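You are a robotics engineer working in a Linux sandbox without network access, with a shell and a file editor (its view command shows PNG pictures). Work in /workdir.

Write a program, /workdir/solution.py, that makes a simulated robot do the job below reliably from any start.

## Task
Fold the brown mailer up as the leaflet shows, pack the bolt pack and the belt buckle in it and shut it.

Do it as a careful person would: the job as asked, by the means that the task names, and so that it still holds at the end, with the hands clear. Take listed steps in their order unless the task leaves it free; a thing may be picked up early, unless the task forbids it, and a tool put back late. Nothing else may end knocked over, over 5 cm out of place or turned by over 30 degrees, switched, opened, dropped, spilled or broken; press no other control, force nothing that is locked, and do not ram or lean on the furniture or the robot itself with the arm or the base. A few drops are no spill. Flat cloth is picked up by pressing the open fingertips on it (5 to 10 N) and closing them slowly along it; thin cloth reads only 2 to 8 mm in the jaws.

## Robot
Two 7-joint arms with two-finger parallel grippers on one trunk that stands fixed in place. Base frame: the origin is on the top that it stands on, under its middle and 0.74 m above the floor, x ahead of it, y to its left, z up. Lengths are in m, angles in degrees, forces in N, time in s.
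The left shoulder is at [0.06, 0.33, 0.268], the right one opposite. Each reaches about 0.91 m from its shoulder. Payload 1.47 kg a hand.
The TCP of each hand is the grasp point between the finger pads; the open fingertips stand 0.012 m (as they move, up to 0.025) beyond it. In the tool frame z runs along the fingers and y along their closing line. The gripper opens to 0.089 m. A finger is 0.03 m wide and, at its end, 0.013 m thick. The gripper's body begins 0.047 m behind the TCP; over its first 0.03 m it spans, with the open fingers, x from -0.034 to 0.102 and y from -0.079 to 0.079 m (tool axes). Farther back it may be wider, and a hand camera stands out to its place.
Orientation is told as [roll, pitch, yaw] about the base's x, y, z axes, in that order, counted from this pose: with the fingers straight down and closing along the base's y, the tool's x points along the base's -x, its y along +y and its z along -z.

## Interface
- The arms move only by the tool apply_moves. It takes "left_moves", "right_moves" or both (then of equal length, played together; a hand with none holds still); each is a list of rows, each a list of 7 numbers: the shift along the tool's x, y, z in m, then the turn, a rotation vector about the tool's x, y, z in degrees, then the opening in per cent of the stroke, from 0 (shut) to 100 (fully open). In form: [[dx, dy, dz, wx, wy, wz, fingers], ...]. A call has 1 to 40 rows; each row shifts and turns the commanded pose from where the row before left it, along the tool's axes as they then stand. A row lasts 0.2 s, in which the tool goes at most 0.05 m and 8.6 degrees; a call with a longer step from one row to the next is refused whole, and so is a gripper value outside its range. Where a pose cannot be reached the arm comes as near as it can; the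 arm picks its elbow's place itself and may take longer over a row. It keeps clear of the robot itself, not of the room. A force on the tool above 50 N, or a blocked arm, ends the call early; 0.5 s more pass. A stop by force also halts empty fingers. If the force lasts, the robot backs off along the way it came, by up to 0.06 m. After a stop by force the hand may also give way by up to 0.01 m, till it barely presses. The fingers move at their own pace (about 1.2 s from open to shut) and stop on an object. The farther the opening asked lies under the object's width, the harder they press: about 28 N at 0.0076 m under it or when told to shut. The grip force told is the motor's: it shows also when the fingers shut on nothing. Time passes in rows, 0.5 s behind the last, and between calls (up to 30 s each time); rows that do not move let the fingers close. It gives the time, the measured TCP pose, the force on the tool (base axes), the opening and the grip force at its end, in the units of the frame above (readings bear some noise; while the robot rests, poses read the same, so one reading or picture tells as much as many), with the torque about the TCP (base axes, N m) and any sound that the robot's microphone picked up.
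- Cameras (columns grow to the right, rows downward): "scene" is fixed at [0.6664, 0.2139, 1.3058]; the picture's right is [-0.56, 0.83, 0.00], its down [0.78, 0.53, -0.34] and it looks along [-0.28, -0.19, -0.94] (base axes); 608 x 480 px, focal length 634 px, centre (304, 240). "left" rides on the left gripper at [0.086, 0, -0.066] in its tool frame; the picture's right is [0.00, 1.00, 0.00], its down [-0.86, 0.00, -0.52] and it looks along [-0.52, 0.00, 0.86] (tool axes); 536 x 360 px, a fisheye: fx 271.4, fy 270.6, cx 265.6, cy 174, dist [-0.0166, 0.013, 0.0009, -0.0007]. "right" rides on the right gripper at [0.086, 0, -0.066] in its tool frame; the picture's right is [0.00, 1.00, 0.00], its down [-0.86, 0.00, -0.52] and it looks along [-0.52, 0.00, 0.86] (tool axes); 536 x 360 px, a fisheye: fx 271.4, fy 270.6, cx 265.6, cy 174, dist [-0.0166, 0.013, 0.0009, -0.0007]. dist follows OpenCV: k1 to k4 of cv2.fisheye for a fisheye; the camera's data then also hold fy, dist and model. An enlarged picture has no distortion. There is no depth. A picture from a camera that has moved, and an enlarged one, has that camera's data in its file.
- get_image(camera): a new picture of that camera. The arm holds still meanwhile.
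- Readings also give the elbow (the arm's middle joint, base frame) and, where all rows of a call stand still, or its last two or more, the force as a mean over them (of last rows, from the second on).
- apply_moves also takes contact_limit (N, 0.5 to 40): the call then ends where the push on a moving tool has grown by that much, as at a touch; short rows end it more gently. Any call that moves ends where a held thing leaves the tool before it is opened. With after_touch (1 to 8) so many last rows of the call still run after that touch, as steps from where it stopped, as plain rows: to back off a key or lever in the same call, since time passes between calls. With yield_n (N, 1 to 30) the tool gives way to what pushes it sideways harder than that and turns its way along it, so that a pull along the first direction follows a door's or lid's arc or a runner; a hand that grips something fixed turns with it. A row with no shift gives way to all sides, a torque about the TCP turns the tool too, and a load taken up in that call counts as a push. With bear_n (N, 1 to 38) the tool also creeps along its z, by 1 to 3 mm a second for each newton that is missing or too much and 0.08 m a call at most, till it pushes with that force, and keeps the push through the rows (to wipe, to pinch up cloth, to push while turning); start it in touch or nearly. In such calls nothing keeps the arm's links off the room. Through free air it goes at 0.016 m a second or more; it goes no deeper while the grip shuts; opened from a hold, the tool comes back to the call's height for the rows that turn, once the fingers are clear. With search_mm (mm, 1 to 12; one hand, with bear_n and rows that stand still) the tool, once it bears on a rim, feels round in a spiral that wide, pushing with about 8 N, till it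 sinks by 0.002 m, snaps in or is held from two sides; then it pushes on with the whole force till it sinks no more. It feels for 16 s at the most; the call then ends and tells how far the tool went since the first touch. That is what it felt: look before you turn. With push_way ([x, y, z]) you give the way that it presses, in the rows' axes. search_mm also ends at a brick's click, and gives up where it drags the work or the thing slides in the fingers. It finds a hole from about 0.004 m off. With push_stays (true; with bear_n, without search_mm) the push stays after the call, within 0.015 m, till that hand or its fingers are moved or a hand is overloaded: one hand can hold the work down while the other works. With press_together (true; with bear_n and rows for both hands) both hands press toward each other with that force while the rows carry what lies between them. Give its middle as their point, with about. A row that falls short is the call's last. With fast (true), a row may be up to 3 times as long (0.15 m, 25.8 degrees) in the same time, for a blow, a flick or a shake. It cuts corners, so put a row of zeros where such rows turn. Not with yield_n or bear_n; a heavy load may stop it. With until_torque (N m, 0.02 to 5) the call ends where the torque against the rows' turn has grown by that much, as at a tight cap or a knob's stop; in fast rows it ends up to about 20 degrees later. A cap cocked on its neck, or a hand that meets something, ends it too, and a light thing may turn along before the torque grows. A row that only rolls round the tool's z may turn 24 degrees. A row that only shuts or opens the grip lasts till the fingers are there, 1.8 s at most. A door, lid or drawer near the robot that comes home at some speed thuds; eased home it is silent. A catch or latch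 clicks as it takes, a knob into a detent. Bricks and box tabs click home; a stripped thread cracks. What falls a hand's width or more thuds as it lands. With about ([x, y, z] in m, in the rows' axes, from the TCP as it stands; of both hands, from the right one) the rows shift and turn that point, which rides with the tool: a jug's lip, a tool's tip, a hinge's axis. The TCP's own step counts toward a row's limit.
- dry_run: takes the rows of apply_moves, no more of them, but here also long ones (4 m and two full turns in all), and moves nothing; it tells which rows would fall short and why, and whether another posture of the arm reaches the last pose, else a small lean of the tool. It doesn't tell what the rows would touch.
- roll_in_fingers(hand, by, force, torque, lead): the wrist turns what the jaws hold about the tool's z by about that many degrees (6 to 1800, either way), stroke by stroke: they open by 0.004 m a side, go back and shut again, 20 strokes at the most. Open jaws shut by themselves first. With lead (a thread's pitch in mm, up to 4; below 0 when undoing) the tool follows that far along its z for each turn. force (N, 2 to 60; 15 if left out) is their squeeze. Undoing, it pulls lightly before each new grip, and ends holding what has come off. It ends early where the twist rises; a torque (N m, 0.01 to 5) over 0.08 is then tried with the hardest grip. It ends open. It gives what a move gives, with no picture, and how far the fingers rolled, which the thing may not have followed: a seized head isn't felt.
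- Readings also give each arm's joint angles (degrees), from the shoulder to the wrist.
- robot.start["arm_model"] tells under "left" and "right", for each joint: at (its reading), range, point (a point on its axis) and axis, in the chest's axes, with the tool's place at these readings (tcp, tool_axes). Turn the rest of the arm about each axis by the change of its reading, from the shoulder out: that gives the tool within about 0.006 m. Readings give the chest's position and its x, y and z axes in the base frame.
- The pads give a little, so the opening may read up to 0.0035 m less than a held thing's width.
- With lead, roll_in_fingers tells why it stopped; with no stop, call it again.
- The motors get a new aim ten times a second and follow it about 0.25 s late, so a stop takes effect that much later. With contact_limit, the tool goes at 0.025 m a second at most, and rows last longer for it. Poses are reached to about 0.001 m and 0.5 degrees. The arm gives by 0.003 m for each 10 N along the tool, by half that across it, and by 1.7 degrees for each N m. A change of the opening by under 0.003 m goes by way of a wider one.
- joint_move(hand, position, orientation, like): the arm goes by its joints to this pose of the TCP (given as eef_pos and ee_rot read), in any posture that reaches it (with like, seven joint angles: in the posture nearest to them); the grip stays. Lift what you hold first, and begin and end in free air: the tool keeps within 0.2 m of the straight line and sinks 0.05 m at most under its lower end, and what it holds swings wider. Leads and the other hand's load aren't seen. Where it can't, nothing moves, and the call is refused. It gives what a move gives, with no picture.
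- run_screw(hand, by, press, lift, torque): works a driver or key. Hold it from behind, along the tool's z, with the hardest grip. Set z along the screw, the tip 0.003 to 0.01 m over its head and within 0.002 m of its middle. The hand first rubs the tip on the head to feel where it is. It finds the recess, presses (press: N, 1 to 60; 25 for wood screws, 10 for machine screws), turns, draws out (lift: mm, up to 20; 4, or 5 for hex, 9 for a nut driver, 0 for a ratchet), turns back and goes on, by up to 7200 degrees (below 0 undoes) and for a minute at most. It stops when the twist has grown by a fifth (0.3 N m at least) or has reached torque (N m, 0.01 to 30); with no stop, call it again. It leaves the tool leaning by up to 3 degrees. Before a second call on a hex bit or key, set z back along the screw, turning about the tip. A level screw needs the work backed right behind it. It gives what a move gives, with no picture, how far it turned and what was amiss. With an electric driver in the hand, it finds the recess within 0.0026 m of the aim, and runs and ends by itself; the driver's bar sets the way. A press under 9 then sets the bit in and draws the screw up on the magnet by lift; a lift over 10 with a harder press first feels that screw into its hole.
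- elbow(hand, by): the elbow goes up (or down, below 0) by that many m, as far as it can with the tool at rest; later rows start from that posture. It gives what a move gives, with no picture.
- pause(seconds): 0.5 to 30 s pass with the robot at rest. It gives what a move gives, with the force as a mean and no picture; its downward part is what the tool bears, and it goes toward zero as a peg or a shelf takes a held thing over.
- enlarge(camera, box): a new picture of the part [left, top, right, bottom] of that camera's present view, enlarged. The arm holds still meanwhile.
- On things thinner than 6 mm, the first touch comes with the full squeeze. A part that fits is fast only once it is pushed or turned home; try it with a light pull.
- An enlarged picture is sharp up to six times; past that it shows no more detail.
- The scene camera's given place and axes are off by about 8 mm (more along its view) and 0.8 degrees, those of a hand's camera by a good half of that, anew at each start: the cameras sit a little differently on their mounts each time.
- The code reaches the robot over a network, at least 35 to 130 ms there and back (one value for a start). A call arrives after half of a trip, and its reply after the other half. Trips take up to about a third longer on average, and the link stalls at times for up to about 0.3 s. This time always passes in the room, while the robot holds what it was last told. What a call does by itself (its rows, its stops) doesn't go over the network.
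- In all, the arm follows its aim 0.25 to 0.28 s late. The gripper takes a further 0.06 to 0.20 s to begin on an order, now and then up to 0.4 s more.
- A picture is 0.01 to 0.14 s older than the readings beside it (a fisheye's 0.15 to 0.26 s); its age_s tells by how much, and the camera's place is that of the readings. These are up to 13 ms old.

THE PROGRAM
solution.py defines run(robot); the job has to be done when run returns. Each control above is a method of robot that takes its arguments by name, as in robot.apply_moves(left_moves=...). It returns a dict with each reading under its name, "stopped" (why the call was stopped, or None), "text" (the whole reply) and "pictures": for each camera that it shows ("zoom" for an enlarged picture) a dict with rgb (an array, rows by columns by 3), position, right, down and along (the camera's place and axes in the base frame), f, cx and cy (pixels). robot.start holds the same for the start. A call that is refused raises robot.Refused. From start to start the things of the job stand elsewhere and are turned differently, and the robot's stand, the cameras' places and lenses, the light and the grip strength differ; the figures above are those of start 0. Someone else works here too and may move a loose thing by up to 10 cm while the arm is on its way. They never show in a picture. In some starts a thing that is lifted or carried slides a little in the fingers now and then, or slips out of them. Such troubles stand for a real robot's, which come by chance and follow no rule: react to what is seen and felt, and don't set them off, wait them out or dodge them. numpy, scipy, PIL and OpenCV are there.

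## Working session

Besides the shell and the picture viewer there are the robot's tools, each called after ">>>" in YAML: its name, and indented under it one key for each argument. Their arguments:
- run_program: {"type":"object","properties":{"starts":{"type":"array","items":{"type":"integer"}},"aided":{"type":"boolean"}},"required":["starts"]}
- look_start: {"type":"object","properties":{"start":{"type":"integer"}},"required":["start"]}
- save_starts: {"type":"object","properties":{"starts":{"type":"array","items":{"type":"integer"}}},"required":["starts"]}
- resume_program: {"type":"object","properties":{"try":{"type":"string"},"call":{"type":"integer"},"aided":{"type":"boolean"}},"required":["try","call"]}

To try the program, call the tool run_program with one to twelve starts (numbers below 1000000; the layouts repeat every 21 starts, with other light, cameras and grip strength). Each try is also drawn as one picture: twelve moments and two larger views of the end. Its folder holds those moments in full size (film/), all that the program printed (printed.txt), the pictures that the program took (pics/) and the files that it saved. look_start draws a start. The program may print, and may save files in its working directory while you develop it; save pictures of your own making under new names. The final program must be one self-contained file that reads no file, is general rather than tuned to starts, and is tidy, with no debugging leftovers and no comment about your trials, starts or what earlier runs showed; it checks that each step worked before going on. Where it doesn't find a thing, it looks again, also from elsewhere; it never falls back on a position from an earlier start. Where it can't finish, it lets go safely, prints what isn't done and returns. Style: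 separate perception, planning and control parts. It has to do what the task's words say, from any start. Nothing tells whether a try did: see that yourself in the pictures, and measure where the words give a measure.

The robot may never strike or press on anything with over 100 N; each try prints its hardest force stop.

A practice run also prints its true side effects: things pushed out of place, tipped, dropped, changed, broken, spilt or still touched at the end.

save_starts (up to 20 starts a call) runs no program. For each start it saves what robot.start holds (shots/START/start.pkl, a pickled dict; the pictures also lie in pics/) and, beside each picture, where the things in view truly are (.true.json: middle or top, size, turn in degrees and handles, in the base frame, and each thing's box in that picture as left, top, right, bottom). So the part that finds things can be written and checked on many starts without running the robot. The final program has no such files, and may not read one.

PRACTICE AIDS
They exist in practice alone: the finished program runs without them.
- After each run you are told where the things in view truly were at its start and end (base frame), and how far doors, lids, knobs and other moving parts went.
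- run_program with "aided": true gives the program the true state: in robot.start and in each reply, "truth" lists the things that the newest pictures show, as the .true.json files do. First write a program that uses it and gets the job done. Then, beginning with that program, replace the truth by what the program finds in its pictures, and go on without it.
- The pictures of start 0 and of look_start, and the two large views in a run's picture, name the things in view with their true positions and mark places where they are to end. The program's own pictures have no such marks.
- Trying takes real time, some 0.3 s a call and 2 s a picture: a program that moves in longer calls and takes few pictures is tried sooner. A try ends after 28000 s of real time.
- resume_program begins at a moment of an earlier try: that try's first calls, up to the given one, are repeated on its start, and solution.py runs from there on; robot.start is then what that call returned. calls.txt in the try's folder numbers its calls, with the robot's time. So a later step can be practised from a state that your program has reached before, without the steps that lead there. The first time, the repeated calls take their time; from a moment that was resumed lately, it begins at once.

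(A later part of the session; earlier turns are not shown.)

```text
truly, parts that move: brown mailer left inner wall turns from 90 (shut) to 0 (open) degrees: 0 at the start, 0 to 110.3 on the way, 85.9 at the end; brown mailer left wall top turns from 90 (shut) to 0 (open) degrees: 0 at the start, 0 to 98.6 on the way, 93.5 at the end; brown mailer left front ear turns from 90 (shut) to 0 (open) degrees: -0 at the start, -0 to 152.7 on the way, 89.5 at the end; brown mailer left outer wall turns from 90 (shut) to 0 (open) degrees: -0 at the start, -0.2 to 90.5 on the way, 89.6 at the end; brown mailer front wall turns from 90 (shut) to 0 (open) degrees: 0 at the start, 0 to 130.3 on the way, 89.7 at the end; brown mailer left back ear turns from 90 (shut) to 0 (open) degrees: 0 at the start, -13.7 to 147.6 on the way, 89.5 at the end; brown mailer right front ear turns from 90 (shut) to 0 (open) degrees: -0 at the start, -0 to 152 on the way, 89.5 at the end; brown mailer right outer wall turns from 90 (shut) to 0 (open) degrees: -0 at the start, -0 to 90.5 on the way, 89.5 at the end
Trouble in packing the bolt pack: emulated slip
Trouble in packing the bolt pack: the bolt pack does not come to lie in the mailer
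Trouble in packing the bolt pack: the right hand has met something in its way
Trouble in packing the bolt pack: the right hand has met something in its way
Trouble in packing the bolt pack: the right hand has met something in its way
Not done: packing the bolt pack, packing the belt buckle, folding the second wing, shutting the lid.

start 109: the program ran to its end; ended at 1691 s after 819 calls; force stops 0; side effects: none; picture: runs/072_start109/film.png
truly, at the start (base frame, m): brown mailer middle [0.247, -0.045, 0.002], turned 122.0 degrees; bolt pack middle [0.15, -0.432, 0.009], turned 105.0 degrees; brown mailer inside top [0.243, -0.047, 0.003], turned 122.0 degrees; belt buckle middle [0.287, 0.335, 0.011], turned -45.0 degrees; switch slider middle [0.205, -0.635, 0.017], turned 90.0 degrees; heater key middle [0.135, -0.635, 0.014], turned 78.0 degrees; memory key middle [0.28, -0.635, 0.014], turned 90.0 degrees; push rivet middle [0.06, -0.627, 0.017], turned -90.0 degrees; switch slider middle [0.205, -0.577, 0.017], turned 96.0 degrees; fan key middle [0.135, -0.577, 0.014], turned 74.0 degrees; brown mailer right front ear middle [0.26, 0.099, 0.002], turned to -0.0 degrees (shut 90.0, open 0.0); brown mailer front wall middle [0.321, 0.002, 0.002], turned to 0.0 degrees (shut 90.0, open 0.0); memory key middle [0.28, -0.577, 0.014], turned 86.0 degrees; push rivet middle [0.06, -0.583, 0.017], turned -90.0 degrees; rivet block middle [0.06, -0.605, 0.009], turned 90.0 degrees; circuit board middle [0.05, -0.85, 0.021], turned 90.0 degrees
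truly, at the end (base frame, m): brown mailer middle [0.297, -0.079, 0.002], turned -60.0 degrees; bolt pack middle [0.317, -0.066, 0.012], turned 105.0 degrees; brown mailer inside top [0.3, -0.077, 0.003], turned -60.0 degrees; belt buckle middle [0.287, 0.335, 0.011], turned -45.0 degrees; brown mailer tuck flap middle [0.393, -0.023, 0.18], turned to 60.3 degrees (shut 90.0, open 0.0); brown mailer right lid wing middle [0.43, -0.123, 0.11], turned to -0.2 degrees (shut 90.0, open 0.0); brown mailer lid middle [0.376, -0.032, 0.109], turned to -31.2 degrees (shut 90.0, open 0.0); brown mailer right wall top middle [0.342, -0.157, 0.065], turned to 89.4 degrees (shut 90.0, open 0.0); brown mailer left lid wing middle [0.319, 0.029, 0.123], turned to 90.3 degrees (shut 90.0, open 0.0); brown mailer right inner wall middle [0.34, -0.153, 0.034], turned to 90.0 degrees (shut 90.0, open 0.0); brown mailer right outer wall middle [0.344, -0.16, 0.033], turned to 89.5 degrees (shut 90.0, open 0.0); brown mailer right front ear middle [0.314, -0.173, 0.032], turned to 89.5 degrees (shut 90.0, open 0.0); brown mailer back wall middle [0.347, -0.049, 0.033], turned to 86.2 degrees (shut 90.0, open 0.0); brown mailer front wall middle [0.247, -0.107, 0.033], turned to 89.0 degrees (shut 90.0, open 0.0); brown mailer left wall top middle [0.251, -0.001, 0.064], turned to 91.4 degrees (shut 90.0, open 0.0); brown mailer left inner wall middle [0.253, -0.004, 0.033], turned to 88.0 degrees (shut 90.0, open 0.0)
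truly, parts that move: brown mailer right front ear turns from 90 (shut) to 0 (open) degrees: -0 at the start, -0 to 150.4 on the way, 89.5 at the end; brown mailer front wall turns from 90 (shut) to 0 (open) degrees: 0 at the start, 0 to 130.3 on the way, 89 at the end; brown mailer left inner wall turns from 90 (shut) to 0 (open) degrees: 0 at the start, 0 to 109.6 on the way, 88 at the end; brown mailer left wall top turns from 90 (shut) to 0 (open) degrees: 0 at the start, 0 to 98.3 on the way, 91.4 at the end; brown mailer left outer wall turns from 90 (shut) to 0 (open) degrees: -0 at the start, -1.1 to 90.5 on the way, 89.5 at the end; brown mailer left front ear turns from 90 (shut) to 0 (open) degrees: -0 at the start, -0 to 152.5 on the way, 89.5 at the end; brown mailer left back ear turns from 90 (shut) to 0 (open) degrees: 0 at the start, -12.8 to 147.5 on the way, 89.5 at the end; brown mailer left lid wing turns from 90 (shut) to 0 (open) degrees: 0 at the start, -4.3 to 165.3 on the way, 90.3 at the end
Trouble in packing the bolt pack: emulated slip
Trouble in packing the bolt pack: the bolt pack does not come to lie in the mailer
Trouble in packing the bolt pack: the right hand has met something in its way
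Trouble in packing the bolt pack: the bolt pack does not come to lie in the mailer
Trouble in packing the bolt pack: the bolt pack does not come to lie in the mailer
Not done: packing the bolt pack, packing the belt buckle, folding the second wing, shutting the lid.

start 110: the program ran to its end; ended at 947 s after 436 calls; force stops 0; side effects: none; picture: runs/072_start110/film.png
truly, at the start (base frame, m): brown mailer middle [0.247, -0.052, 0.002], turned 83.0 degrees; bolt pack middle [0.245, -0.397, 0.009], turned 102.0 degrees; brown mailer inside top [0.243, -0.051, 0.003], turned 83.0 degrees; belt buckle middle [0.228, 0.222, 0.011], turned -164.0 degrees; brown mailer right front ear middle [0.347, 0.052, 0.002], turned to -0.0 degrees (shut 90.0, open 0.0); brown mailer right outer wall middle [0.262, 0.072, 0.002], turned to -0.0 degrees (shut 90.0, open 0.0); brown mailer right wall top middle [0.266, 0.107, 0.002], turned to 0.0 degrees (shut 90.0, open 0.0); brown mailer left front ear middle [0.319, -0.176, 0.002], turned to -0.0 degrees (shut 90.0, open 0.0); brown mailer front wall middle [0.334, -0.062, 0.002], turned to 0.0 degrees (shut 90.0, open 0.0); brown mailer right inner wall middle [0.27, 0.141, 0.002], turned to 0.0 degrees (shut 90.0, open 0.0); brown mailer left inner wall middle [0.224, -0.245, 0.002], turned to 0.0 degrees (shut 90.0, open 0.0); brown mailer left wall top middle [0.228, -0.211, 0.002], turned to 0.0 degrees (shut 90.0, open 0.0); brown mailer left outer wall middle [0.232, -0.176, 0.002], turned to -0.0 degrees (shut 90.0, open 0.0); brown mailer right back ear middle [0.175, 0.073, 0.002], turned to 0.0 degrees (shut 90.0, open 0.0); brown mailer back wall middle [0.16, -0.041, 0.002],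 turned to -0.0 degrees (shut 90.0, open 0.0); brown mailer left back ear middle [0.147, -0.156, 0.002], turned to 0.0 degrees (shut 90.0, open 0.0)
truly, at the end (base frame, m): brown mailer middle [0.288, -0.072, 0.002], turned -59.0 degrees; bolt pack middle [0.295, -0.205, 0.009], turned -149.0 degrees; brown mailer inside top [0.291, -0.07, 0.003], turned -59.0 degrees; belt buckle middle [0.242, 0.24, 0.011], turned -150.0 degrees; brown mailer left lid wing middle [0.311, 0.037, 0.123], turned to 90.3 degrees (shut 90.0, open 0.0); brown mailer left wall top middle [0.241, 0.006, 0.064], turned to 92.7 degrees (shut 90.0, open 0.0); brown mailer left outer wall middle [0.24, 0.008, 0.033], turned to 89.6 degrees (shut 90.0, open 0.0); brown mailer left inner wall middle [0.243, 0.002, 0.033], turned to 86.7 degrees (shut 90.0, open 0.0); brown mailer left front ear middle [0.214, -0.011, 0.032], turned to 89.5 degrees (shut 90.0, open 0.0); brown mailer left back ear middle [0.27, 0.023, 0.033], turned to 89.5 degrees (shut 90.0, open 0.0); brown mailer lid middle [0.368, -0.024, 0.108], turned to -32.9 degrees (shut 90.0, open 0.0); brown mailer tuck flap middle [0.387, -0.013, 0.178], turned to 60.1 degrees (shut 90.0, open 0.0); brown mailer front wall middle [0.239, -0.101, 0.033], turned to 89.5 degrees (shut 90.0, open 0.0); brown mailer back wall middle [0.338, -0.042, 0.033], turned to 85.9 degrees (shut 90.0, open 0.0); brown mailer right wall top middle [0.334, -0.149, 0.064], turned to 91.1 degrees (shut 90.0, open 0.0); brown mailer right inner wall middle [0.332, -0.146, 0.033], turned to 88.3 degrees (shut 90.0, open 0.0)
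truly, parts that move: brown mailer right front ear turns from 90 (shut) to 0 (open) degrees: -0 at the start, -0 to 153.6 on the way, 89.5 at the end; brown mailer right outer wall turns from 90 (shut) to 0 (open) degrees: -0 at the start, -0 to 90.5 on the way, 89.5 at the end; brown mailer right wall top turns from 90 (shut) to 0 (open) degrees: 0 at the start, 0 to 97.5 on the way, 91.1 at the end; brown mailer left front ear turns from 90 (shut) to 0 (open) degrees: -0 at the start, -0 to 154.2 on the way, 89.5 at the end; brown mailer front wall turns from 90 (shut) to 0 (open) degrees: 0 at the start, 0 to 129.9 on the way, 89.5 at the end; brown mailer right inner wall turns from 90 (shut) to 0 (open) degrees: 0 at the start, 0 to 109.5 on the way, 88.3 at the end; brown mailer left inner wall turns from 90 (shut) to 0 (open) degrees: 0 at the start, 0 to 110 on the way, 86.7 at the end; brown mailer left wall top turns from 90 (shut) to 0 (open) degrees: 0 at the start, 0 to 97.7 on the way, 92.7 at the end
Trouble in packing the bolt pack: the right hand has not got the bolt pack
Trouble in packing the bolt pack: emulated slip
Trouble in packing the bolt pack: the right hand has met something in its way
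Trouble in packing the bolt pack: the right hand has met something in its way
Trouble in packing the bolt pack: the right hand has met something in its way
Not done: packing the bolt pack, packing the belt buckle, folding the second wing, shutting the lid.

start 111: the program ran to its end; ended at 995 s after 456 calls; force stops 0; side effects: none; picture: runs/072_start111/film.png
truly, at the start (base frame, m): brown mailer middle [0.163, -0.116, 0.002], turned 119.0 degrees; bolt pack middle [0.2, -0.388, 0.009], turned 145.0 degrees; brown mailer inside top [0.16, -0.118, 0.003], turned 119.0 degrees; belt buckle middle [0.121, 0.217, 0.011], turned -165.0 degrees; push rivet middle [0.01, -0.677, 0.017], turned -90.0 degrees; heater key middle [0.085, -0.685, 0.014], turned 78.0 degrees; push rivet middle [0.01, -0.633, 0.017], turned -90.0 degrees; switch slider middle [0.155, -0.685, 0.017], turned 90.0 degrees; fan key middle [0.085, -0.627, 0.014], turned 74.0 degrees; rivet block middle [0.01, -0.655, 0.009], turned 90.0 degrees; switch slider middle [0.155, -0.627, 0.017], turned 96.0 degrees; memory key middle [0.23, -0.685, 0.014], turned 90.0 degrees; relay middle [0.085, -0.57, 0.008], turned 90.0 degrees; circuit board middle [0.0, -0.9, 0.021], turned 90.0 degrees; switch slider middle [0.155, -0.569, 0.017], turned 102.0 degrees; memory key middle [0.23, -0.627, 0.014], turned 86.0 degrees
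truly, at the end (base frame, m): brown mailer middle [0.261, -0.071, 0.002], turned -60.0 degrees; bolt pack middle [0.276, -0.199, 0.009], turned -149.0 degrees; brown mailer inside top [0.264, -0.069, 0.003], turned -60.0 degrees; belt buckle middle [0.121, 0.217, 0.011], turned -165.0 degrees; brown mailer left lid wing middle [0.288, 0.038, 0.122], turned to 94.4 degrees (shut 90.0, open 0.0); brown mailer left wall top middle [0.215, 0.007, 0.064], turned to 92.5 degrees (shut 90.0, open 0.0); brown mailer left outer wall middle [0.214, 0.01, 0.033], turned to 89.6 degrees (shut 90.0, open 0.0); brown mailer left inner wall middle [0.217, 0.004, 0.033], turned to 86.9 degrees (shut 90.0, open 0.0); brown mailer left back ear middle [0.245, 0.024, 0.034], turned to 89.5 degrees (shut 90.0, open 0.0); brown mailer lid middle [0.344, -0.022, 0.108], turned to -33.1 degrees (shut 90.0, open 0.0); brown mailer tuck flap middle [0.363, -0.011, 0.176], turned to 60.8 degrees (shut 90.0, open 0.0); brown mailer front wall middle [0.212, -0.1, 0.033], turned to 89.6 degrees (shut 90.0, open 0.0); brown mailer back wall middle [0.312, -0.041, 0.033], turned to 85.0 degrees (shut 90.0, open 0.0); brown mailer right wall top middle [0.307, -0.149, 0.064], turned to 91.3 degrees (shut 90.0, open 0.0); brown mailer right inner wall middle [0.305, -0.145, 0.033], turned to 88.0 degrees (shut 90.0, open 0.0); brown mailer right front ear middle [0.279, -0.165, 0.032], turned to 89.5 degrees (shut 90.0, open 0.0)
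truly, parts that move: brown mailer left inner wall turns from 90 (shut) to 0 (open) degrees: 0 at the start, 0 to 110.1 on the way, 86.9 at the end; brown mailer left wall top turns from 90 (shut) to 0 (open) degrees: 0 at the start, 0 to 98.5 on the way, 92.5 at the end; brown mailer left front ear turns from 90 (shut) to 0 (open) degrees: -0 at the start, -0 to 153 on the way, 89.5 at the end; brown mailer left outer wall turns from 90 (shut) to 0 (open) degrees: -0 at the start, -0.1 to 90.5 on the way, 89.6 at the end; brown mailer left back ear turns from 90 (shut) to 0 (open) degrees: 0 at the start, -11.5 to 148.8 on the way, 89.5 at the end; brown mailer front wall turns from 90 (shut) to 0 (open) degrees: 0 at the start, 0 to 130 on the way, 89.6 at the end; brown mailer left lid wing turns from 90 (shut) to 0 (open) degrees: 0 at the start, -3.3 to 159.5 on the way, 94.4 at the end; brown mailer back wall turns from 90 (shut) to 0 (open) degrees: -0 at the start, -0.1 to 147.1 on the way, 85 at the end
Trouble in packing the bolt pack: the left hand has not got the bolt pack
Trouble in packing the bolt pack: emulated slip
Trouble in packing the bolt pack: the right hand has met something in its way
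Trouble in packing the bolt pack: the right hand has met something in its way
Trouble in packing the bolt pack: the right hand has met something in its way
Not done: packing the bolt pack, packing the belt buckle, folding the second wing, shutting the lid.

start 112: the program ran to its end; ended at 885 s after 405 calls; force stops 0; side effects: none; picture: runs/072_start112/film.png
truly, at the start (base frame, m): brown mailer middle [0.201, -0.053, 0.002], turned 63.0 degrees; bolt pack middle [0.26, -0.307, 0.009], turned -1.0 degrees; brown mailer inside top [0.197, -0.051, 0.003], turned 63.0 degrees; belt buckle middle [0.184, 0.317, 0.011], turned -91.0 degrees; brown mailer right inner wall middle [0.29, 0.12, 0.002], turned to 0.0 degrees (shut 90.0, open 0.0); brown mailer right front ear middle [0.331, 0.01, 0.002], turned to -0.0 degrees (shut 90.0, open 0.0); brown mailer right wall top middle [0.274, 0.09, 0.002], turned to 0.0 degrees (shut 90.0, open 0.0); brown mailer right outer wall middle [0.258, 0.059, 0.002], turned to -0.0 degrees (shut 90.0, open 0.0); brown mailer left front ear middle [0.225, -0.195, 0.002], turned to -0.0 degrees (shut 90.0, open 0.0); brown mailer front wall middle [0.279, -0.093, 0.002], turned to 0.0 degrees (shut 90.0, open 0.0); brown mailer right back ear middle [0.176, 0.089, 0.002], turned to 0.0 degrees (shut 90.0, open 0.0); brown mailer left outer wall middle [0.144, -0.164, 0.002], turned to -0.0 degrees (shut 90.0, open 0.0); brown mailer left wall top middle [0.128, -0.195, 0.002], turned to 0.0 degrees (shut 90.0, open 0.0); brown mailer left inner wall middle [0.112, -0.225, 0.002], turned to 0.0 degrees (shut 90.0, open 0.0); memory key middle [0.28, -0.519, 0.014], turned 82.0 degrees; brown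 mailer right lid wing middle [0.094, 0.121, 0.002], turned to 0.0 degrees (shut 90.0, open 0.0)
truly, at the end (base frame, m): brown mailer middle [0.29, -0.077, 0.002], turned -60.0 degrees; bolt pack middle [0.303, -0.16, 0.074], turned -152.0 degrees; brown mailer inside top [0.293, -0.075, 0.003], turned -60.0 degrees; belt buckle middle [0.184, 0.317, 0.011], turned -91.0 degrees; brown mailer left lid wing middle [0.313, 0.032, 0.123], turned to 88.0 degrees (shut 90.0, open 0.0); brown mailer left wall top middle [0.245, 0.001, 0.064], turned to 92.4 degrees (shut 90.0, open 0.0); brown mailer left outer wall middle [0.243, 0.004, 0.033], turned to 89.5 degrees (shut 90.0, open 0.0); brown mailer left inner wall middle [0.247, -0.002, 0.033], turned to 86.9 degrees (shut 90.0, open 0.0); brown mailer left front ear middle [0.217, -0.015, 0.032], turned to 89.5 degrees (shut 90.0, open 0.0); brown mailer left back ear middle [0.274, 0.018, 0.034], turned to 89.5 degrees (shut 90.0, open 0.0); brown mailer lid middle [0.371, -0.03, 0.109], turned to -30.7 degrees (shut 90.0, open 0.0); brown mailer tuck flap middle [0.388, -0.021, 0.179], turned to 60.8 degrees (shut 90.0, open 0.0); brown mailer front wall middle [0.24, -0.105, 0.033], turned to 89.1 degrees (shut 90.0, open 0.0); brown mailer back wall middle [0.341, -0.047, 0.033], turned to 85.3 degrees (shut 90.0, open 0.0); brown mailer right wall top middle [0.335, -0.155, 0.064], turned to 92.0 degrees (shut 90.0, open 0.0); brown mailer right inner wall middle [0.333, -0.152, 0.033], turned to 87.4 degrees (shut 90.0, open 0.0)
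truly, parts that move: brown mailer right inner wall turns from 90 (shut) to 0 (open) degrees: 0 at the start, 0 to 109.7 on the way, 87.4 at the end; brown mailer right front ear turns from 90 (shut) to 0 (open) degrees: -0 at the start, -0 to 152 on the way, 89.5 at the end; brown mailer right wall top turns from 90 (shut) to 0 (open) degrees: 0 at the start, 0 to 99.2 on the way, 92 at the end; brown mailer right outer wall turns from 90 (shut) to 0 (open) degrees: -0 at the start, -0 to 90.4 on the way, 89.5 at the end; brown mailer left front ear turns from 90 (shut) to 0 (open) degrees: -0 at the start, -0 to 153.1 on the way, 89.5 at the end; brown mailer front wall turns from 90 (shut) to 0 (open) degrees: 0 at the start, 0 to 129.8 on the way, 89.1 at the end; brown mailer right back ear turns from 90 (shut) to 0 (open) degrees: 0 at the start, -28 to 148.8 on the way, 89.5 at the end; brown mailer left outer wall turns from 90 (shut) to 0 (open) degrees: -0 at the start, -0.2 to 90.5 on the way, 89.5 at the end
Trouble in packing the bolt pack: emulated slip
Trouble in packing the bolt pack: the right hand has met something in its way
Trouble in packing the bolt pack: the right hand has met something in its way
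Trouble in packing the bolt pack: the right hand has met something in its way
Trouble in packing the bolt pack: the right hand has met something in its way
Not done: packing the bolt pack, packing the belt buckle, folding the second wing, shutting the lid.

start 113: the program ran to its end; ended at 901 s after 399 calls; force stops 0; side effects: none; picture: runs/072_start113/film.png
truly, at the start (base frame, m): brown mailer middle [0.197, -0.045, 0.002], turned 60.0 degrees; bolt pack middle [0.203, -0.331, 0.009], turned -33.0 degrees; brown mailer inside top [0.194, -0.043, 0.003], turned 60.0 degrees; belt buckle middle [0.197, 0.354, 0.011], turned -173.0 degrees; brown mailer left front ear middle [0.216, -0.187, 0.002], turned to -0.0 degrees (shut 90.0, open 0.0); brown mailer front wall middle [0.274, -0.088, 0.002], turned to 0.0 degrees (shut 90.0, open 0.0); brown mailer right inner wall middle [0.293, 0.124, 0.002], turned to 0.0 degrees (shut 90.0, open 0.0); brown mailer right front ear middle [0.33, 0.012, 0.002], turned to -0.0 degrees (shut 90.0, open 0.0); brown mailer right wall top middle [0.276, 0.094, 0.002], turned to 0.0 degrees (shut 90.0, open 0.0); brown mailer right outer wall middle [0.259, 0.064, 0.002], turned to -0.0 degrees (shut 90.0, open 0.0); brown mailer left outer wall middle [0.136, -0.153, 0.002], turned to -0.0 degrees (shut 90.0, open 0.0); brown mailer left wall top middle [0.118, -0.184, 0.002], turned to 0.0 degrees (shut 90.0, open 0.0); brown mailer right back ear middle [0.179, 0.098, 0.002], turned to -0.0 degrees (shut 90.0, open 0.0); brown mailer left inner wall middle [0.101, -0.213, 0.002], turned to 0.0 degrees (shut 90.0, open 0.0); memory key middle [0.28, -0.519, 0.014], turned 82.0 degrees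; switch slider middle [0.205, -0.519, 0.017], turned 102.0 degrees
truly, at the end (base frame, m): brown mailer middle [0.293, -0.07, 0.002], turned -58.0 degrees; bolt pack middle [0.301, -0.209, 0.009], turned -142.0 degrees; brown mailer inside top [0.296, -0.068, 0.003], turned -58.0 degrees; belt buckle middle [0.197, 0.354, 0.011], turned -173.0 degrees; brown mailer left lid wing middle [0.314, 0.039, 0.123], turned to 91.8 degrees (shut 90.0, open 0.0); brown mailer left wall top middle [0.245, 0.006, 0.064], turned to 91.9 degrees (shut 90.0, open 0.0); brown mailer left outer wall middle [0.243, 0.009, 0.033], turned to 89.5 degrees (shut 90.0, open 0.0); brown mailer left inner wall middle [0.247, 0.003, 0.033], turned to 87.4 degrees (shut 90.0, open 0.0); brown mailer left back ear middle [0.274, 0.024, 0.034], turned to 89.5 degrees (shut 90.0, open 0.0); brown mailer lid middle [0.372, -0.02, 0.109], turned to -31.1 degrees (shut 90.0, open 0.0); brown mailer tuck flap middle [0.39, -0.01, 0.178], turned to 60.9 degrees (shut 90.0, open 0.0); brown mailer front wall middle [0.245, -0.1, 0.033], turned to 89.6 degrees (shut 90.0, open 0.0); brown mailer back wall middle [0.343, -0.039, 0.033], turned to 85.1 degrees (shut 90.0, open 0.0); brown mailer right wall top middle [0.341, -0.147, 0.065], turned to 88.3 degrees (shut 90.0, open 0.0); brown mailer right inner wall middle [0.338, -0.144, 0.034], turned to 91.0 degrees (shut 90.0, open 0.0); brown mailer right lid wing middle [0.428, -0.11, 0.109], turned to 0.2 degrees (shut 90.0, open 0.0)
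truly, parts that move: brown mailer left front ear turns from 90 (shut) to 0 (open) degrees: -0 at the start, -0 to 154.2 on the way, 89.5 at the end; brown mailer front wall turns from 90 (shut) to 0 (open) degrees: 0 at the start, -0.1 to 129.7 on the way, 89.6 at the end; brown mailer right inner wall turns from 90 (shut) to 0 (open) degrees: 0 at the start, 0 to 109.3 on the way, 91 at the end; brown mailer right front ear turns from 90 (shut) to 0 (open) degrees: -0 at the start, -0 to 153.3 on the way, 89.5 at the end; brown mailer right wall top turns from 90 (shut) to 0 (open) degrees: 0 at the start, 0 to 97.8 on the way, 88.3 at the end; brown mailer right outer wall turns from 90 (shut) to 0 (open) degrees: -0 at the start, -0 to 90.5 on the way, 89.5 at the end; brown mailer left outer wall turns from 90 (shut) to 0 (open) degrees: -0 at the start, -0 to 90.5 on the way, 89.5 at the end; brown mailer left wall top turns from 90 (shut) to 0 (open) degrees: 0 at the start, 0 to 98.1 on the way, 91.9 at the end
Trouble in packing the bolt pack: emulated slip
Trouble in packing the bolt pack: the right hand has met something in its way
Trouble in packing the bolt pack: the right hand has met something in its way
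Trouble in packing the bolt pack: the right hand has met something in its way
Trouble in packing the bolt pack: the right hand has met something in its way
Not done: packing the bolt pack, packing the belt buckle, folding the second wing, shutting the lid.

start 115: the program ran to its end; ended at 1332 s after 573 calls; force stops 0; side effects: none; picture: runs/072_start115/film.png
truly, at the start (base frame, m): brown mailer middle [0.235, -0.067, 0.002], turned 105.0 degrees; bolt pack middle [0.194, -0.363, 0.009], turned 16.0 degrees; brown mailer inside top [0.231, -0.068, 0.003], turned 105.0 degrees; belt buckle middle [0.225, 0.334, 0.011], turned -168.0 degrees; brown mailer left inner wall middle [0.285, -0.254, 0.002], turned to 0.0 degrees (shut 90.0, open 0.0); brown mailer left wall top middle [0.277, -0.221, 0.002], turned to 0.0 degrees (shut 90.0, open 0.0); brown mailer left front ear middle [0.348, -0.155, 0.002], turned to -0.0 degrees (shut 90.0, open 0.0); brown mailer left outer wall middle [0.267, -0.187, 0.002], turned to -0.0 degrees (shut 90.0, open 0.0); brown mailer right front ear middle [0.288, 0.067, 0.002], turned to -0.0 degrees (shut 90.0, open 0.0); brown mailer front wall middle [0.319, -0.044, 0.002], turned to 0.0 degrees (shut 90.0, open 0.0); brown mailer left back ear middle [0.181, -0.2, 0.002], turned to 0.0 degrees (shut 90.0, open 0.0); brown mailer right outer wall middle [0.202, 0.054, 0.002], turned to -0.0 degrees (shut 90.0, open 0.0); brown mailer right wall top middle [0.193, 0.088, 0.002], turned to 0.0 degrees (shut 90.0, open 0.0); brown mailer right inner wall middle [0.184, 0.121, 0.002], turned to 0.0 degrees (shut 90.0, open 0.0); brown mailer left lid wing middle [0.094, -0.214, 0.002], turned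 to 0.0 degrees (shut 90.0, open 0.0); brown mailer back wall middle [0.15, -0.09, 0.002], turned to -0.0 degrees (shut 90.0, open 0.0)
truly, at the end (base frame, m): brown mailer middle [0.269, -0.08, 0.002], turned -62.0 degrees; bolt pack middle [0.29, -0.103, 0.012], turned -153.0 degrees; belt buckle middle [0.242, -0.038, 0.014], turned -151.0 degrees; brown mailer lid middle [0.277, -0.076, 0.073], turned to 86.6 degrees (shut 90.0, open 0.0); brown mailer tuck flap middle [0.225, -0.103, 0.054], turned to 89.5 degrees (shut 90.0, open 0.0); brown mailer front wall middle [0.218, -0.107, 0.033], turned to 86.6 degrees (shut 90.0, open 0.0); brown mailer left wall top middle [0.227, 0.0, 0.064], turned to 92.1 degrees (shut 90.0, open 0.0); brown mailer right wall top middle [0.312, -0.16, 0.065], turned to 86.4 degrees (shut 90.0, open 0.0); brown mailer left lid wing middle [0.236, -0.007, 0.05], turned to 94.8 degrees (shut 90.0, open 0.0); brown mailer right lid wing middle [0.31, -0.148, 0.05], turned to 96.3 degrees (shut 90.0, open 0.0); brown mailer left front ear middle [0.198, -0.016, 0.033], turned to 89.5 degrees (shut 90.0, open 0.0); brown mailer back wall middle [0.322, -0.052, 0.033], turned to 84.4 degrees (shut 90.0, open 0.0); brown mailer right front ear middle [0.282, -0.175, 0.033], turned to 89.5 degrees (shut 90.0, open 0.0); brown mailer right inner wall middle [0.31, -0.156, 0.034], turned to 93.0 degrees (shut 90.0, open 0.0); brown mailer left outer wall middle [0.226, 0.003, 0.033], turned to 89.5 degrees (shut 90.0, open 0.0); brown mailer right outer wall middle [0.313, -0.163, 0.033], turned to 89.5 degrees (shut 90.0, open 0.0)
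truly, parts that move: brown mailer left inner wall turns from 90 (shut) to 0 (open) degrees: 0 at the start, 0 to 109.9 on the way, 87.2 at the end; brown mailer left wall top turns from 90 (shut) to 0 (open) degrees: 0 at the start, 0 to 97.7 on the way, 92.1 at the end; brown mailer left front ear turns from 90 (shut) to 0 (open) degrees: -0 at the start, -0 to 151.5 on the way, 89.5 at the end; brown mailer left outer wall turns from 90 (shut) to 0 (open) degrees: -0 at the start, -0 to 90.4 on the way, 89.5 at the end; brown mailer right front ear turns from 90 (shut) to 0 (open) degrees: -0 at the start, -0 to 152 on the way, 89.5 at the end; brown mailer front wall turns from 90 (shut) to 0 (open) degrees: 0 at the start, -0.1 to 130.3 on the way, 86.6 at the end; brown mailer left back ear turns from 90 (shut) to 0 (open) degrees: 0 at the start, -8.3 to 148.2 on the way, 89.4 at the end; brown mailer right outer wall turns from 90 (shut) to 0 (open) degrees: -0 at the start, -0 to 90.5 on the way, 89.5 at the end
Trouble in packing the belt buckle: emulated slip
Trouble in shutting the lid: something keeps the lid from going right down
Trouble in shutting the lid: something keeps the lid from going right down
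Trouble in shutting the lid: something keeps the lid from going right down
Trouble in shutting the lid: something keeps the lid from going right down
Trouble in shutting the lid: something keeps the lid from going right down
Not done: shutting the lid.

start 116: the program ran to its end; ended at 1114 s after 460 calls; force stops 1, the hardest at 75 N; side effects: none; picture: runs/072_start116/film.png
truly, at the start (base frame, m): brown mailer middle [0.238, 0.043, 0.002], turned 63.0 degrees; bolt pack middle [0.139, -0.243, 0.009], turned 129.0 degrees; brown mailer inside top [0.234, 0.045, 0.003], turned 63.0 degrees; belt buckle middle [0.179, 0.375, 0.011], turned -35.0 degrees; brown mailer right inner wall middle [0.326, 0.216, 0.002], turned to 0.0 degrees (shut 90.0, open 0.0); brown mailer right wall top middle [0.311, 0.185, 0.002], turned to 0.0 degrees (shut 90.0, open 0.0); brown mailer right front ear middle [0.367, 0.106, 0.002], turned to -0.0 degrees (shut 90.0, open 0.0); brown mailer right outer wall middle [0.295, 0.154, 0.002], turned to -0.0 degrees (shut 90.0, open 0.0); brown mailer front wall middle [0.316, 0.003, 0.002], turned to 0.0 degrees (shut 90.0, open 0.0); brown mailer left front ear middle [0.262, -0.099, 0.002], turned to -0.0 degrees (shut 90.0, open 0.0); brown mailer right back ear middle [0.213, 0.185, 0.002], turned to 0.0 degrees (shut 90.0, open 0.0); brown mailer left outer wall middle [0.181, -0.068, 0.002], turned to -0.0 degrees (shut 90.0, open 0.0); brown mailer left wall top middle [0.165, -0.099, 0.002], turned to 0.0 degrees (shut 90.0, open 0.0); brown mailer left inner wall middle [0.149, -0.13, 0.002], turned to 0.0 degrees (shut 90.0, open 0.0); brown mailer right lid wing middle [0.13, 0.217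, 0.002], turned to 0.0 degrees (shut 90.0, open 0.0); brown mailer back wall middle [0.159, 0.083, 0.002], turned to -0.0 degrees (shut 90.0, open 0.0)
truly, at the end (base frame, m): brown mailer middle [0.269, -0.04, 0.002], turned -62.0 degrees; bolt pack middle [0.295, -0.057, 0.012], turned 81.0 degrees; brown mailer inside top [0.273, -0.038, 0.003], turned -62.0 degrees; belt buckle middle [0.179, 0.375, 0.011], turned -35.0 degrees; brown mailer left lid wing middle [0.299, 0.067, 0.122], turned to 94.2 degrees (shut 90.0, open 0.0); brown mailer left wall top middle [0.226, 0.04, 0.064], turned to 92.5 degrees (shut 90.0, open 0.0); brown mailer left outer wall middle [0.225, 0.043, 0.033], turned to 89.6 degrees (shut 90.0, open 0.0); brown mailer left inner wall middle [0.228, 0.036, 0.033], turned to 86.9 degrees (shut 90.0, open 0.0); brown mailer left back ear middle [0.257, 0.056, 0.034], turned to 89.5 degrees (shut 90.0, open 0.0); brown mailer lid middle [0.353, 0.005, 0.108], turned to -32.3 degrees (shut 90.0, open 0.0); brown mailer tuck flap middle [0.373, 0.016, 0.177], turned to 60.4 degrees (shut 90.0, open 0.0); brown mailer front wall middle [0.22, -0.066, 0.033], turned to 91.2 degrees (shut 90.0, open 0.0); brown mailer back wall middle [0.321, -0.012, 0.033], turned to 85.0 degrees (shut 90.0, open 0.0); brown mailer right wall top middle [0.312, -0.119, 0.065], turned to 90.9 degrees (shut 90.0, open 0.0); brown mailer right inner wall middle [0.31, -0.116, 0.033], turned to 88.4 degrees (shut 90.0, open 0.0); brown mailer right lid wing middle [0.403, -0.087, 0.108], turned to -0.1 degrees (shut 90.0, open 0.0)
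truly, parts that move: brown mailer right inner wall turns from 90 (shut) to 0 (open) degrees: 0 at the start, 0 to 109.5 on the way, 88.4 at the end; brown mailer right wall top turns from 90 (shut) to 0 (open) degrees: 0 at the start, 0 to 98.8 on the way, 90.9 at the end; brown mailer right front ear turns from 90 (shut) to 0 (open) degrees: -0 at the start, -0 to 152 on the way, 89.5 at the end; brown mailer right outer wall turns from 90 (shut) to 0 (open) degrees: -0 at the start, -0 to 90.4 on the way, 89.6 at the end; brown mailer front wall turns from 90 (shut) to 0 (open) degrees: 0 at the start, -0.1 to 129.9 on the way, 91.2 at the end; brown mailer left front ear turns from 90 (shut) to 0 (open) degrees: -0 at the start, -0 to 153.3 on the way, 89.5 at the end; brown mailer right back ear turns from 90 (shut) to 0 (open) degrees: 0 at the start, -26.7 to 149.3 on the way, 89.5 at the end; brown mailer left outer wall turns from 90 (shut) to 0 (open) degrees: -0 at the start, -1.1 to 90.5 on the way, 89.6 at the end
Trouble in packing the bolt pack: emulated slip
Trouble in packing the bolt pack: the right hand has met something in its way
Trouble in packing the bolt pack: the right hand has met something in its way
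Trouble in packing the bolt pack: the right arm did not get through: stopped in row 5 (right hand): the force on the tool passed its limit at 75 N (the readings are from after the stop); the commanded pose is now the measured one
Trouble in packing the bolt pack: the right hand has met something in its way
Not done: packing the bolt pack, packing the belt buckle, folding the second wing, shutting the lid.

start 117: the program ran to its end; ended at 1267 s after 631 calls; force stops 0; side effects: none; picture: runs/072_start117/film.png
truly, at the start (base frame, m): brown mailer middle [0.198, 0.073, 0.002], turned 95.0 degrees; bolt pack middle [0.123, -0.202, 0.009], turned 47.0 degrees; brown mailer inside top [0.194, 0.072, 0.003], turned 95.0 degrees; belt buckle middle [0.222, 0.397, 0.011], turned 142.0 degrees; safety goggles middle [-0.04, 0.75, 0.328], turned 90.0 degrees; brown mailer left front ear middle [0.294, -0.035, 0.002], turned to -0.0 degrees (shut 90.0, open 0.0); brown mailer front wall middle [0.286, 0.08, 0.002], turned to 0.0 degrees (shut 90.0, open 0.0); brown mailer left outer wall middle [0.209, -0.052, 0.002], turned to -0.0 degrees (shut 90.0, open 0.0); brown mailer right front ear middle [0.275, 0.194, 0.002], turned to -0.0 degrees (shut 90.0, open 0.0); brown mailer left wall top middle [0.212, -0.087, 0.002], turned to 0.0 degrees (shut 90.0, open 0.0); brown mailer left inner wall middle [0.214, -0.121, 0.002], turned to 0.0 degrees (shut 90.0, open 0.0); brown mailer right outer wall middle [0.188, 0.197, 0.002], turned to -0.0 degrees (shut 90.0, open 0.0); brown mailer left back ear middle [0.121, -0.049, 0.002], turned to 0.0 degrees (shut 90.0, open 0.0); brown mailer right wall top middle [0.185, 0.232, 0.002],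 turned to 0.0 degrees (shut 90.0, open 0.0); brown mailer back wall middle [0.11, 0.065, 0.002], turned to -0.0 degrees (shut 90.0, open 0.0)
truly, at the end (base frame, m): brown mailer middle [0.292, -0.081, 0.002], turned -59.0 degrees; bolt pack middle [0.334, -0.107, 0.035], turned 68.0 degrees; brown mailer inside top [0.296, -0.079, 0.003], turned -59.0 degrees; belt buckle middle [0.222, 0.397, 0.011], turned 142.0 degrees; brown mailer left lid wing middle [0.317, 0.028, 0.122], turned to 93.6 degrees (shut 90.0, open 0.0); brown mailer left wall top middle [0.246, -0.004, 0.064], turned to 91.3 degrees (shut 90.0, open 0.0); brown mailer left inner wall middle [0.248, -0.007, 0.033], turned to 88.1 degrees (shut 90.0, open 0.0); brown mailer left outer wall middle [0.244, -0.001, 0.033], turned to 89.5 degrees (shut 90.0, open 0.0); brown mailer left front ear middle [0.219, -0.02, 0.032], turned to 89.5 degrees (shut 90.0, open 0.0); brown mailer left back ear middle [0.275, 0.014, 0.034], turned to 89.5 degrees (shut 90.0, open 0.0); brown mailer lid middle [0.374, -0.032, 0.108], turned to -32.1 degrees (shut 90.0, open 0.0); brown mailer tuck flap middle [0.393, -0.021, 0.177], turned to 61.0 degrees (shut 90.0, open 0.0); brown mailer front wall middle [0.243, -0.11, 0.033], turned to 89.4 degrees (shut 90.0, open 0.0); brown mailer back wall middle [0.343, -0.051, 0.033], turned to 84.7 degrees (shut 90.0, open 0.0); brown mailer right wall top middle [0.339, -0.159, 0.064], turned to 91.8 degrees (shut 90.0, open 0.0); brown mailer right inner wall middle [0.337, -0.155, 0.033], turned to 87.5 degrees (shut 90.0, open 0.0)
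truly, parts that move: brown mailer left front ear turns from 90 (shut) to 0 (open) degrees: -0 at the start, -0 to 152.9 on the way, 89.5 at the end; brown mailer front wall turns from 90 (shut) to 0 (open) degrees: 0 at the start, 0 to 130.2 on the way, 89.4 at the end; brown mailer left outer wall turns from 90 (shut) to 0 (open) degrees: -0 at the start, -0.8 to 90.5 on the way, 89.5 at the end; brown mailer right front ear turns from 90 (shut) to 0 (open) degrees: -0 at the start, -0 to 152.2 on the way, 89.5 at the end; brown mailer left wall top turns from 90 (shut) to 0 (open) degrees: 0 at the start, 0 to 98.3 on the way, 91.3 at the end; brown mailer left inner wall turns from 90 (shut) to 0 (open) degrees: 0 at the start, 0 to 110 on the way, 88.1 at the end; brown mailer right outer wall turns from 90 (shut) to 0 (open) degrees: -0 at the start, -0 to 90.4 on the way, 89.5 at the end; brown mailer left back ear turns from 90 (shut) to 0 (open) degrees: 0 at the start, -12.6 to 147.1 on the way, 89.5 at the end
Trouble in packing the bolt pack: emulated slip
Trouble in packing the bolt pack: emulated slip
Trouble in packing the bolt pack: the right hand has met something in its way
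Trouble in packing the bolt pack: the right hand has met something in its way
Trouble in packing the bolt pack: the right hand has met something in its way
Not done: packing the bolt pack, packing the belt buckle, folding the second wing, shutting the lid.

start 118: the program ran to its end; ended at 1765 s after 854 calls; force stops 0; side effects: none; picture: runs/072_start118/film.png
truly, at the start (base frame, m): brown mailer middle [0.225, 0.038, 0.002], turned 70.0 degrees; bolt pack middle [0.26, -0.265, 0.009], turned -48.0 degrees; brown mailer inside top [0.222, 0.04, 0.003], turned 70.0 degrees; belt buckle middle [0.306, 0.333, 0.011], turned 110.0 degrees; brown mailer right inner wall middle [0.293, 0.221, 0.002], turned to 0.0 degrees (shut 90.0, open 0.0); brown mailer right front ear middle [0.346, 0.116, 0.002], turned to -0.0 degrees (shut 90.0, open 0.0); brown mailer right wall top middle [0.281, 0.188, 0.002], turned to 0.0 degrees (shut 90.0, open 0.0); brown mailer right outer wall middle [0.269, 0.156, 0.002], turned to -0.0 degrees (shut 90.0, open 0.0); brown mailer right back ear middle [0.184, 0.176, 0.002], turned to 0.0 degrees (shut 90.0, open 0.0); brown mailer front wall middle [0.308, 0.008, 0.002], turned to 0.0 degrees (shut 90.0, open 0.0); brown mailer left front ear middle [0.267, -0.099, 0.002], turned to -0.0 degrees (shut 90.0, open 0.0); brown mailer left outer wall middle [0.182, -0.079, 0.002], turned to -0.0 degrees (shut 90.0, open 0.0); brown mailer left wall top middle [0.17, -0.112, 0.002], turned to 0.0 degrees (shut 90.0, open 0.0); brown mailer back wall middle [0.143, 0.069, 0.002], turned to -0.0 degrees (shut 90.0, open 0.0); brown mailer right lid wing middle [0.098, 0.198, 0.002], turned to 0.0 degrees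 (shut 90.0, open 0.0); brown mailer left inner wall middle [0.158, -0.144, 0.002], turned to 0.0 degrees (shut 90.0, open 0.0)
truly, at the end (base frame, m): brown mailer middle [0.288, -0.03, 0.002], turned -59.0 degrees; bolt pack middle [0.308, -0.05, 0.012], turned -150.0 degrees; brown mailer inside top [0.292, -0.028, 0.003], turned -59.0 degrees; belt buckle middle [0.253, 0.023, 0.026], turned -161.0 degrees; brown mailer tuck flap middle [0.387, 0.029, 0.178], turned to 60.7 degrees (shut 90.0, open 0.0); brown mailer right lid wing middle [0.423, -0.073, 0.109], turned to -0.0 degrees (shut 90.0, open 0.0); brown mailer lid middle [0.369, 0.018, 0.108], turned to -32.9 degrees (shut 90.0, open 0.0); brown mailer right wall top middle [0.334, -0.107, 0.064], turned to 91.9 degrees (shut 90.0, open 0.0); brown mailer left lid wing middle [0.312, 0.078, 0.123], turned to 91.9 degrees (shut 90.0, open 0.0); brown mailer right outer wall middle [0.336, -0.11, 0.033], turned to 89.5 degrees (shut 90.0, open 0.0); brown mailer back wall middle [0.339, 0.0, 0.033], turned to 86.2 degrees (shut 90.0, open 0.0); brown mailer front wall middle [0.239, -0.058, 0.033], turned to 89.3 degrees (shut 90.0, open 0.0); brown mailer left wall top middle [0.243, 0.048, 0.065], turned to 89.2 degrees (shut 90.0, open 0.0); brown mailer left inner wall middle [0.245, 0.045, 0.034], turned to 90.1 degrees (shut 90.0, open 0.0); brown mailer left back ear middle [0.272, 0.065, 0.033], turned to 89.5 degrees (shut 90.0, open 0.0); brown mailer left outer wall middle [0.241, 0.051, 0.033], turned to 89.5 degrees (shut 90.0, open 0.0)
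truly, parts that move: brown mailer right inner wall turns from 90 (shut) to 0 (open) degrees: 0 at the start, 0 to 109.2 on the way, 87.4 at the end; brown mailer right front ear turns from 90 (shut) to 0 (open) degrees: -0 at the start, -0 to 151.2 on the way, 89.5 at the end; brown mailer right wall top turns from 90 (shut) to 0 (open) degrees: 0 at the start, 0 to 99.4 on the way, 91.9 at the end; brown mailer right outer wall turns from 90 (shut) to 0 (open) degrees: -0 at the start, -0 to 90.4 on the way, 89.5 at the end; brown mailer right back ear turns from 90 (shut) to 0 (open) degrees: 0 at the start, -27.8 to 148.9 on the way, 89.5 at the end; brown mailer front wall turns from 90 (shut) to 0 (open) degrees: 0 at the start, 0 to 130 on the way, 89.3 at the end; brown mailer left front ear turns from 90 (shut) to 0 (open) degrees: -0 at the start, -0 to 152.7 on the way, 89.5 at the end; brown mailer left outer wall turns from 90 (shut) to 0 (open) degrees: -0 at the start, -0.6 to 90.4 on the way, 89.5 at the end
Trouble in packing the belt buckle: emulated slip
Trouble in packing the belt buckle: the belt buckle does not come to lie in the mailer
Trouble in packing the belt buckle: the belt buckle does not come to lie in the mailer
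Trouble in packing the belt buckle: the belt buckle does not come to lie in the mailer
Trouble in packing the belt buckle: the belt buckle does not come to lie in the mailer
Not done: packing the belt buckle, folding the second wing, shutting the lid.
```

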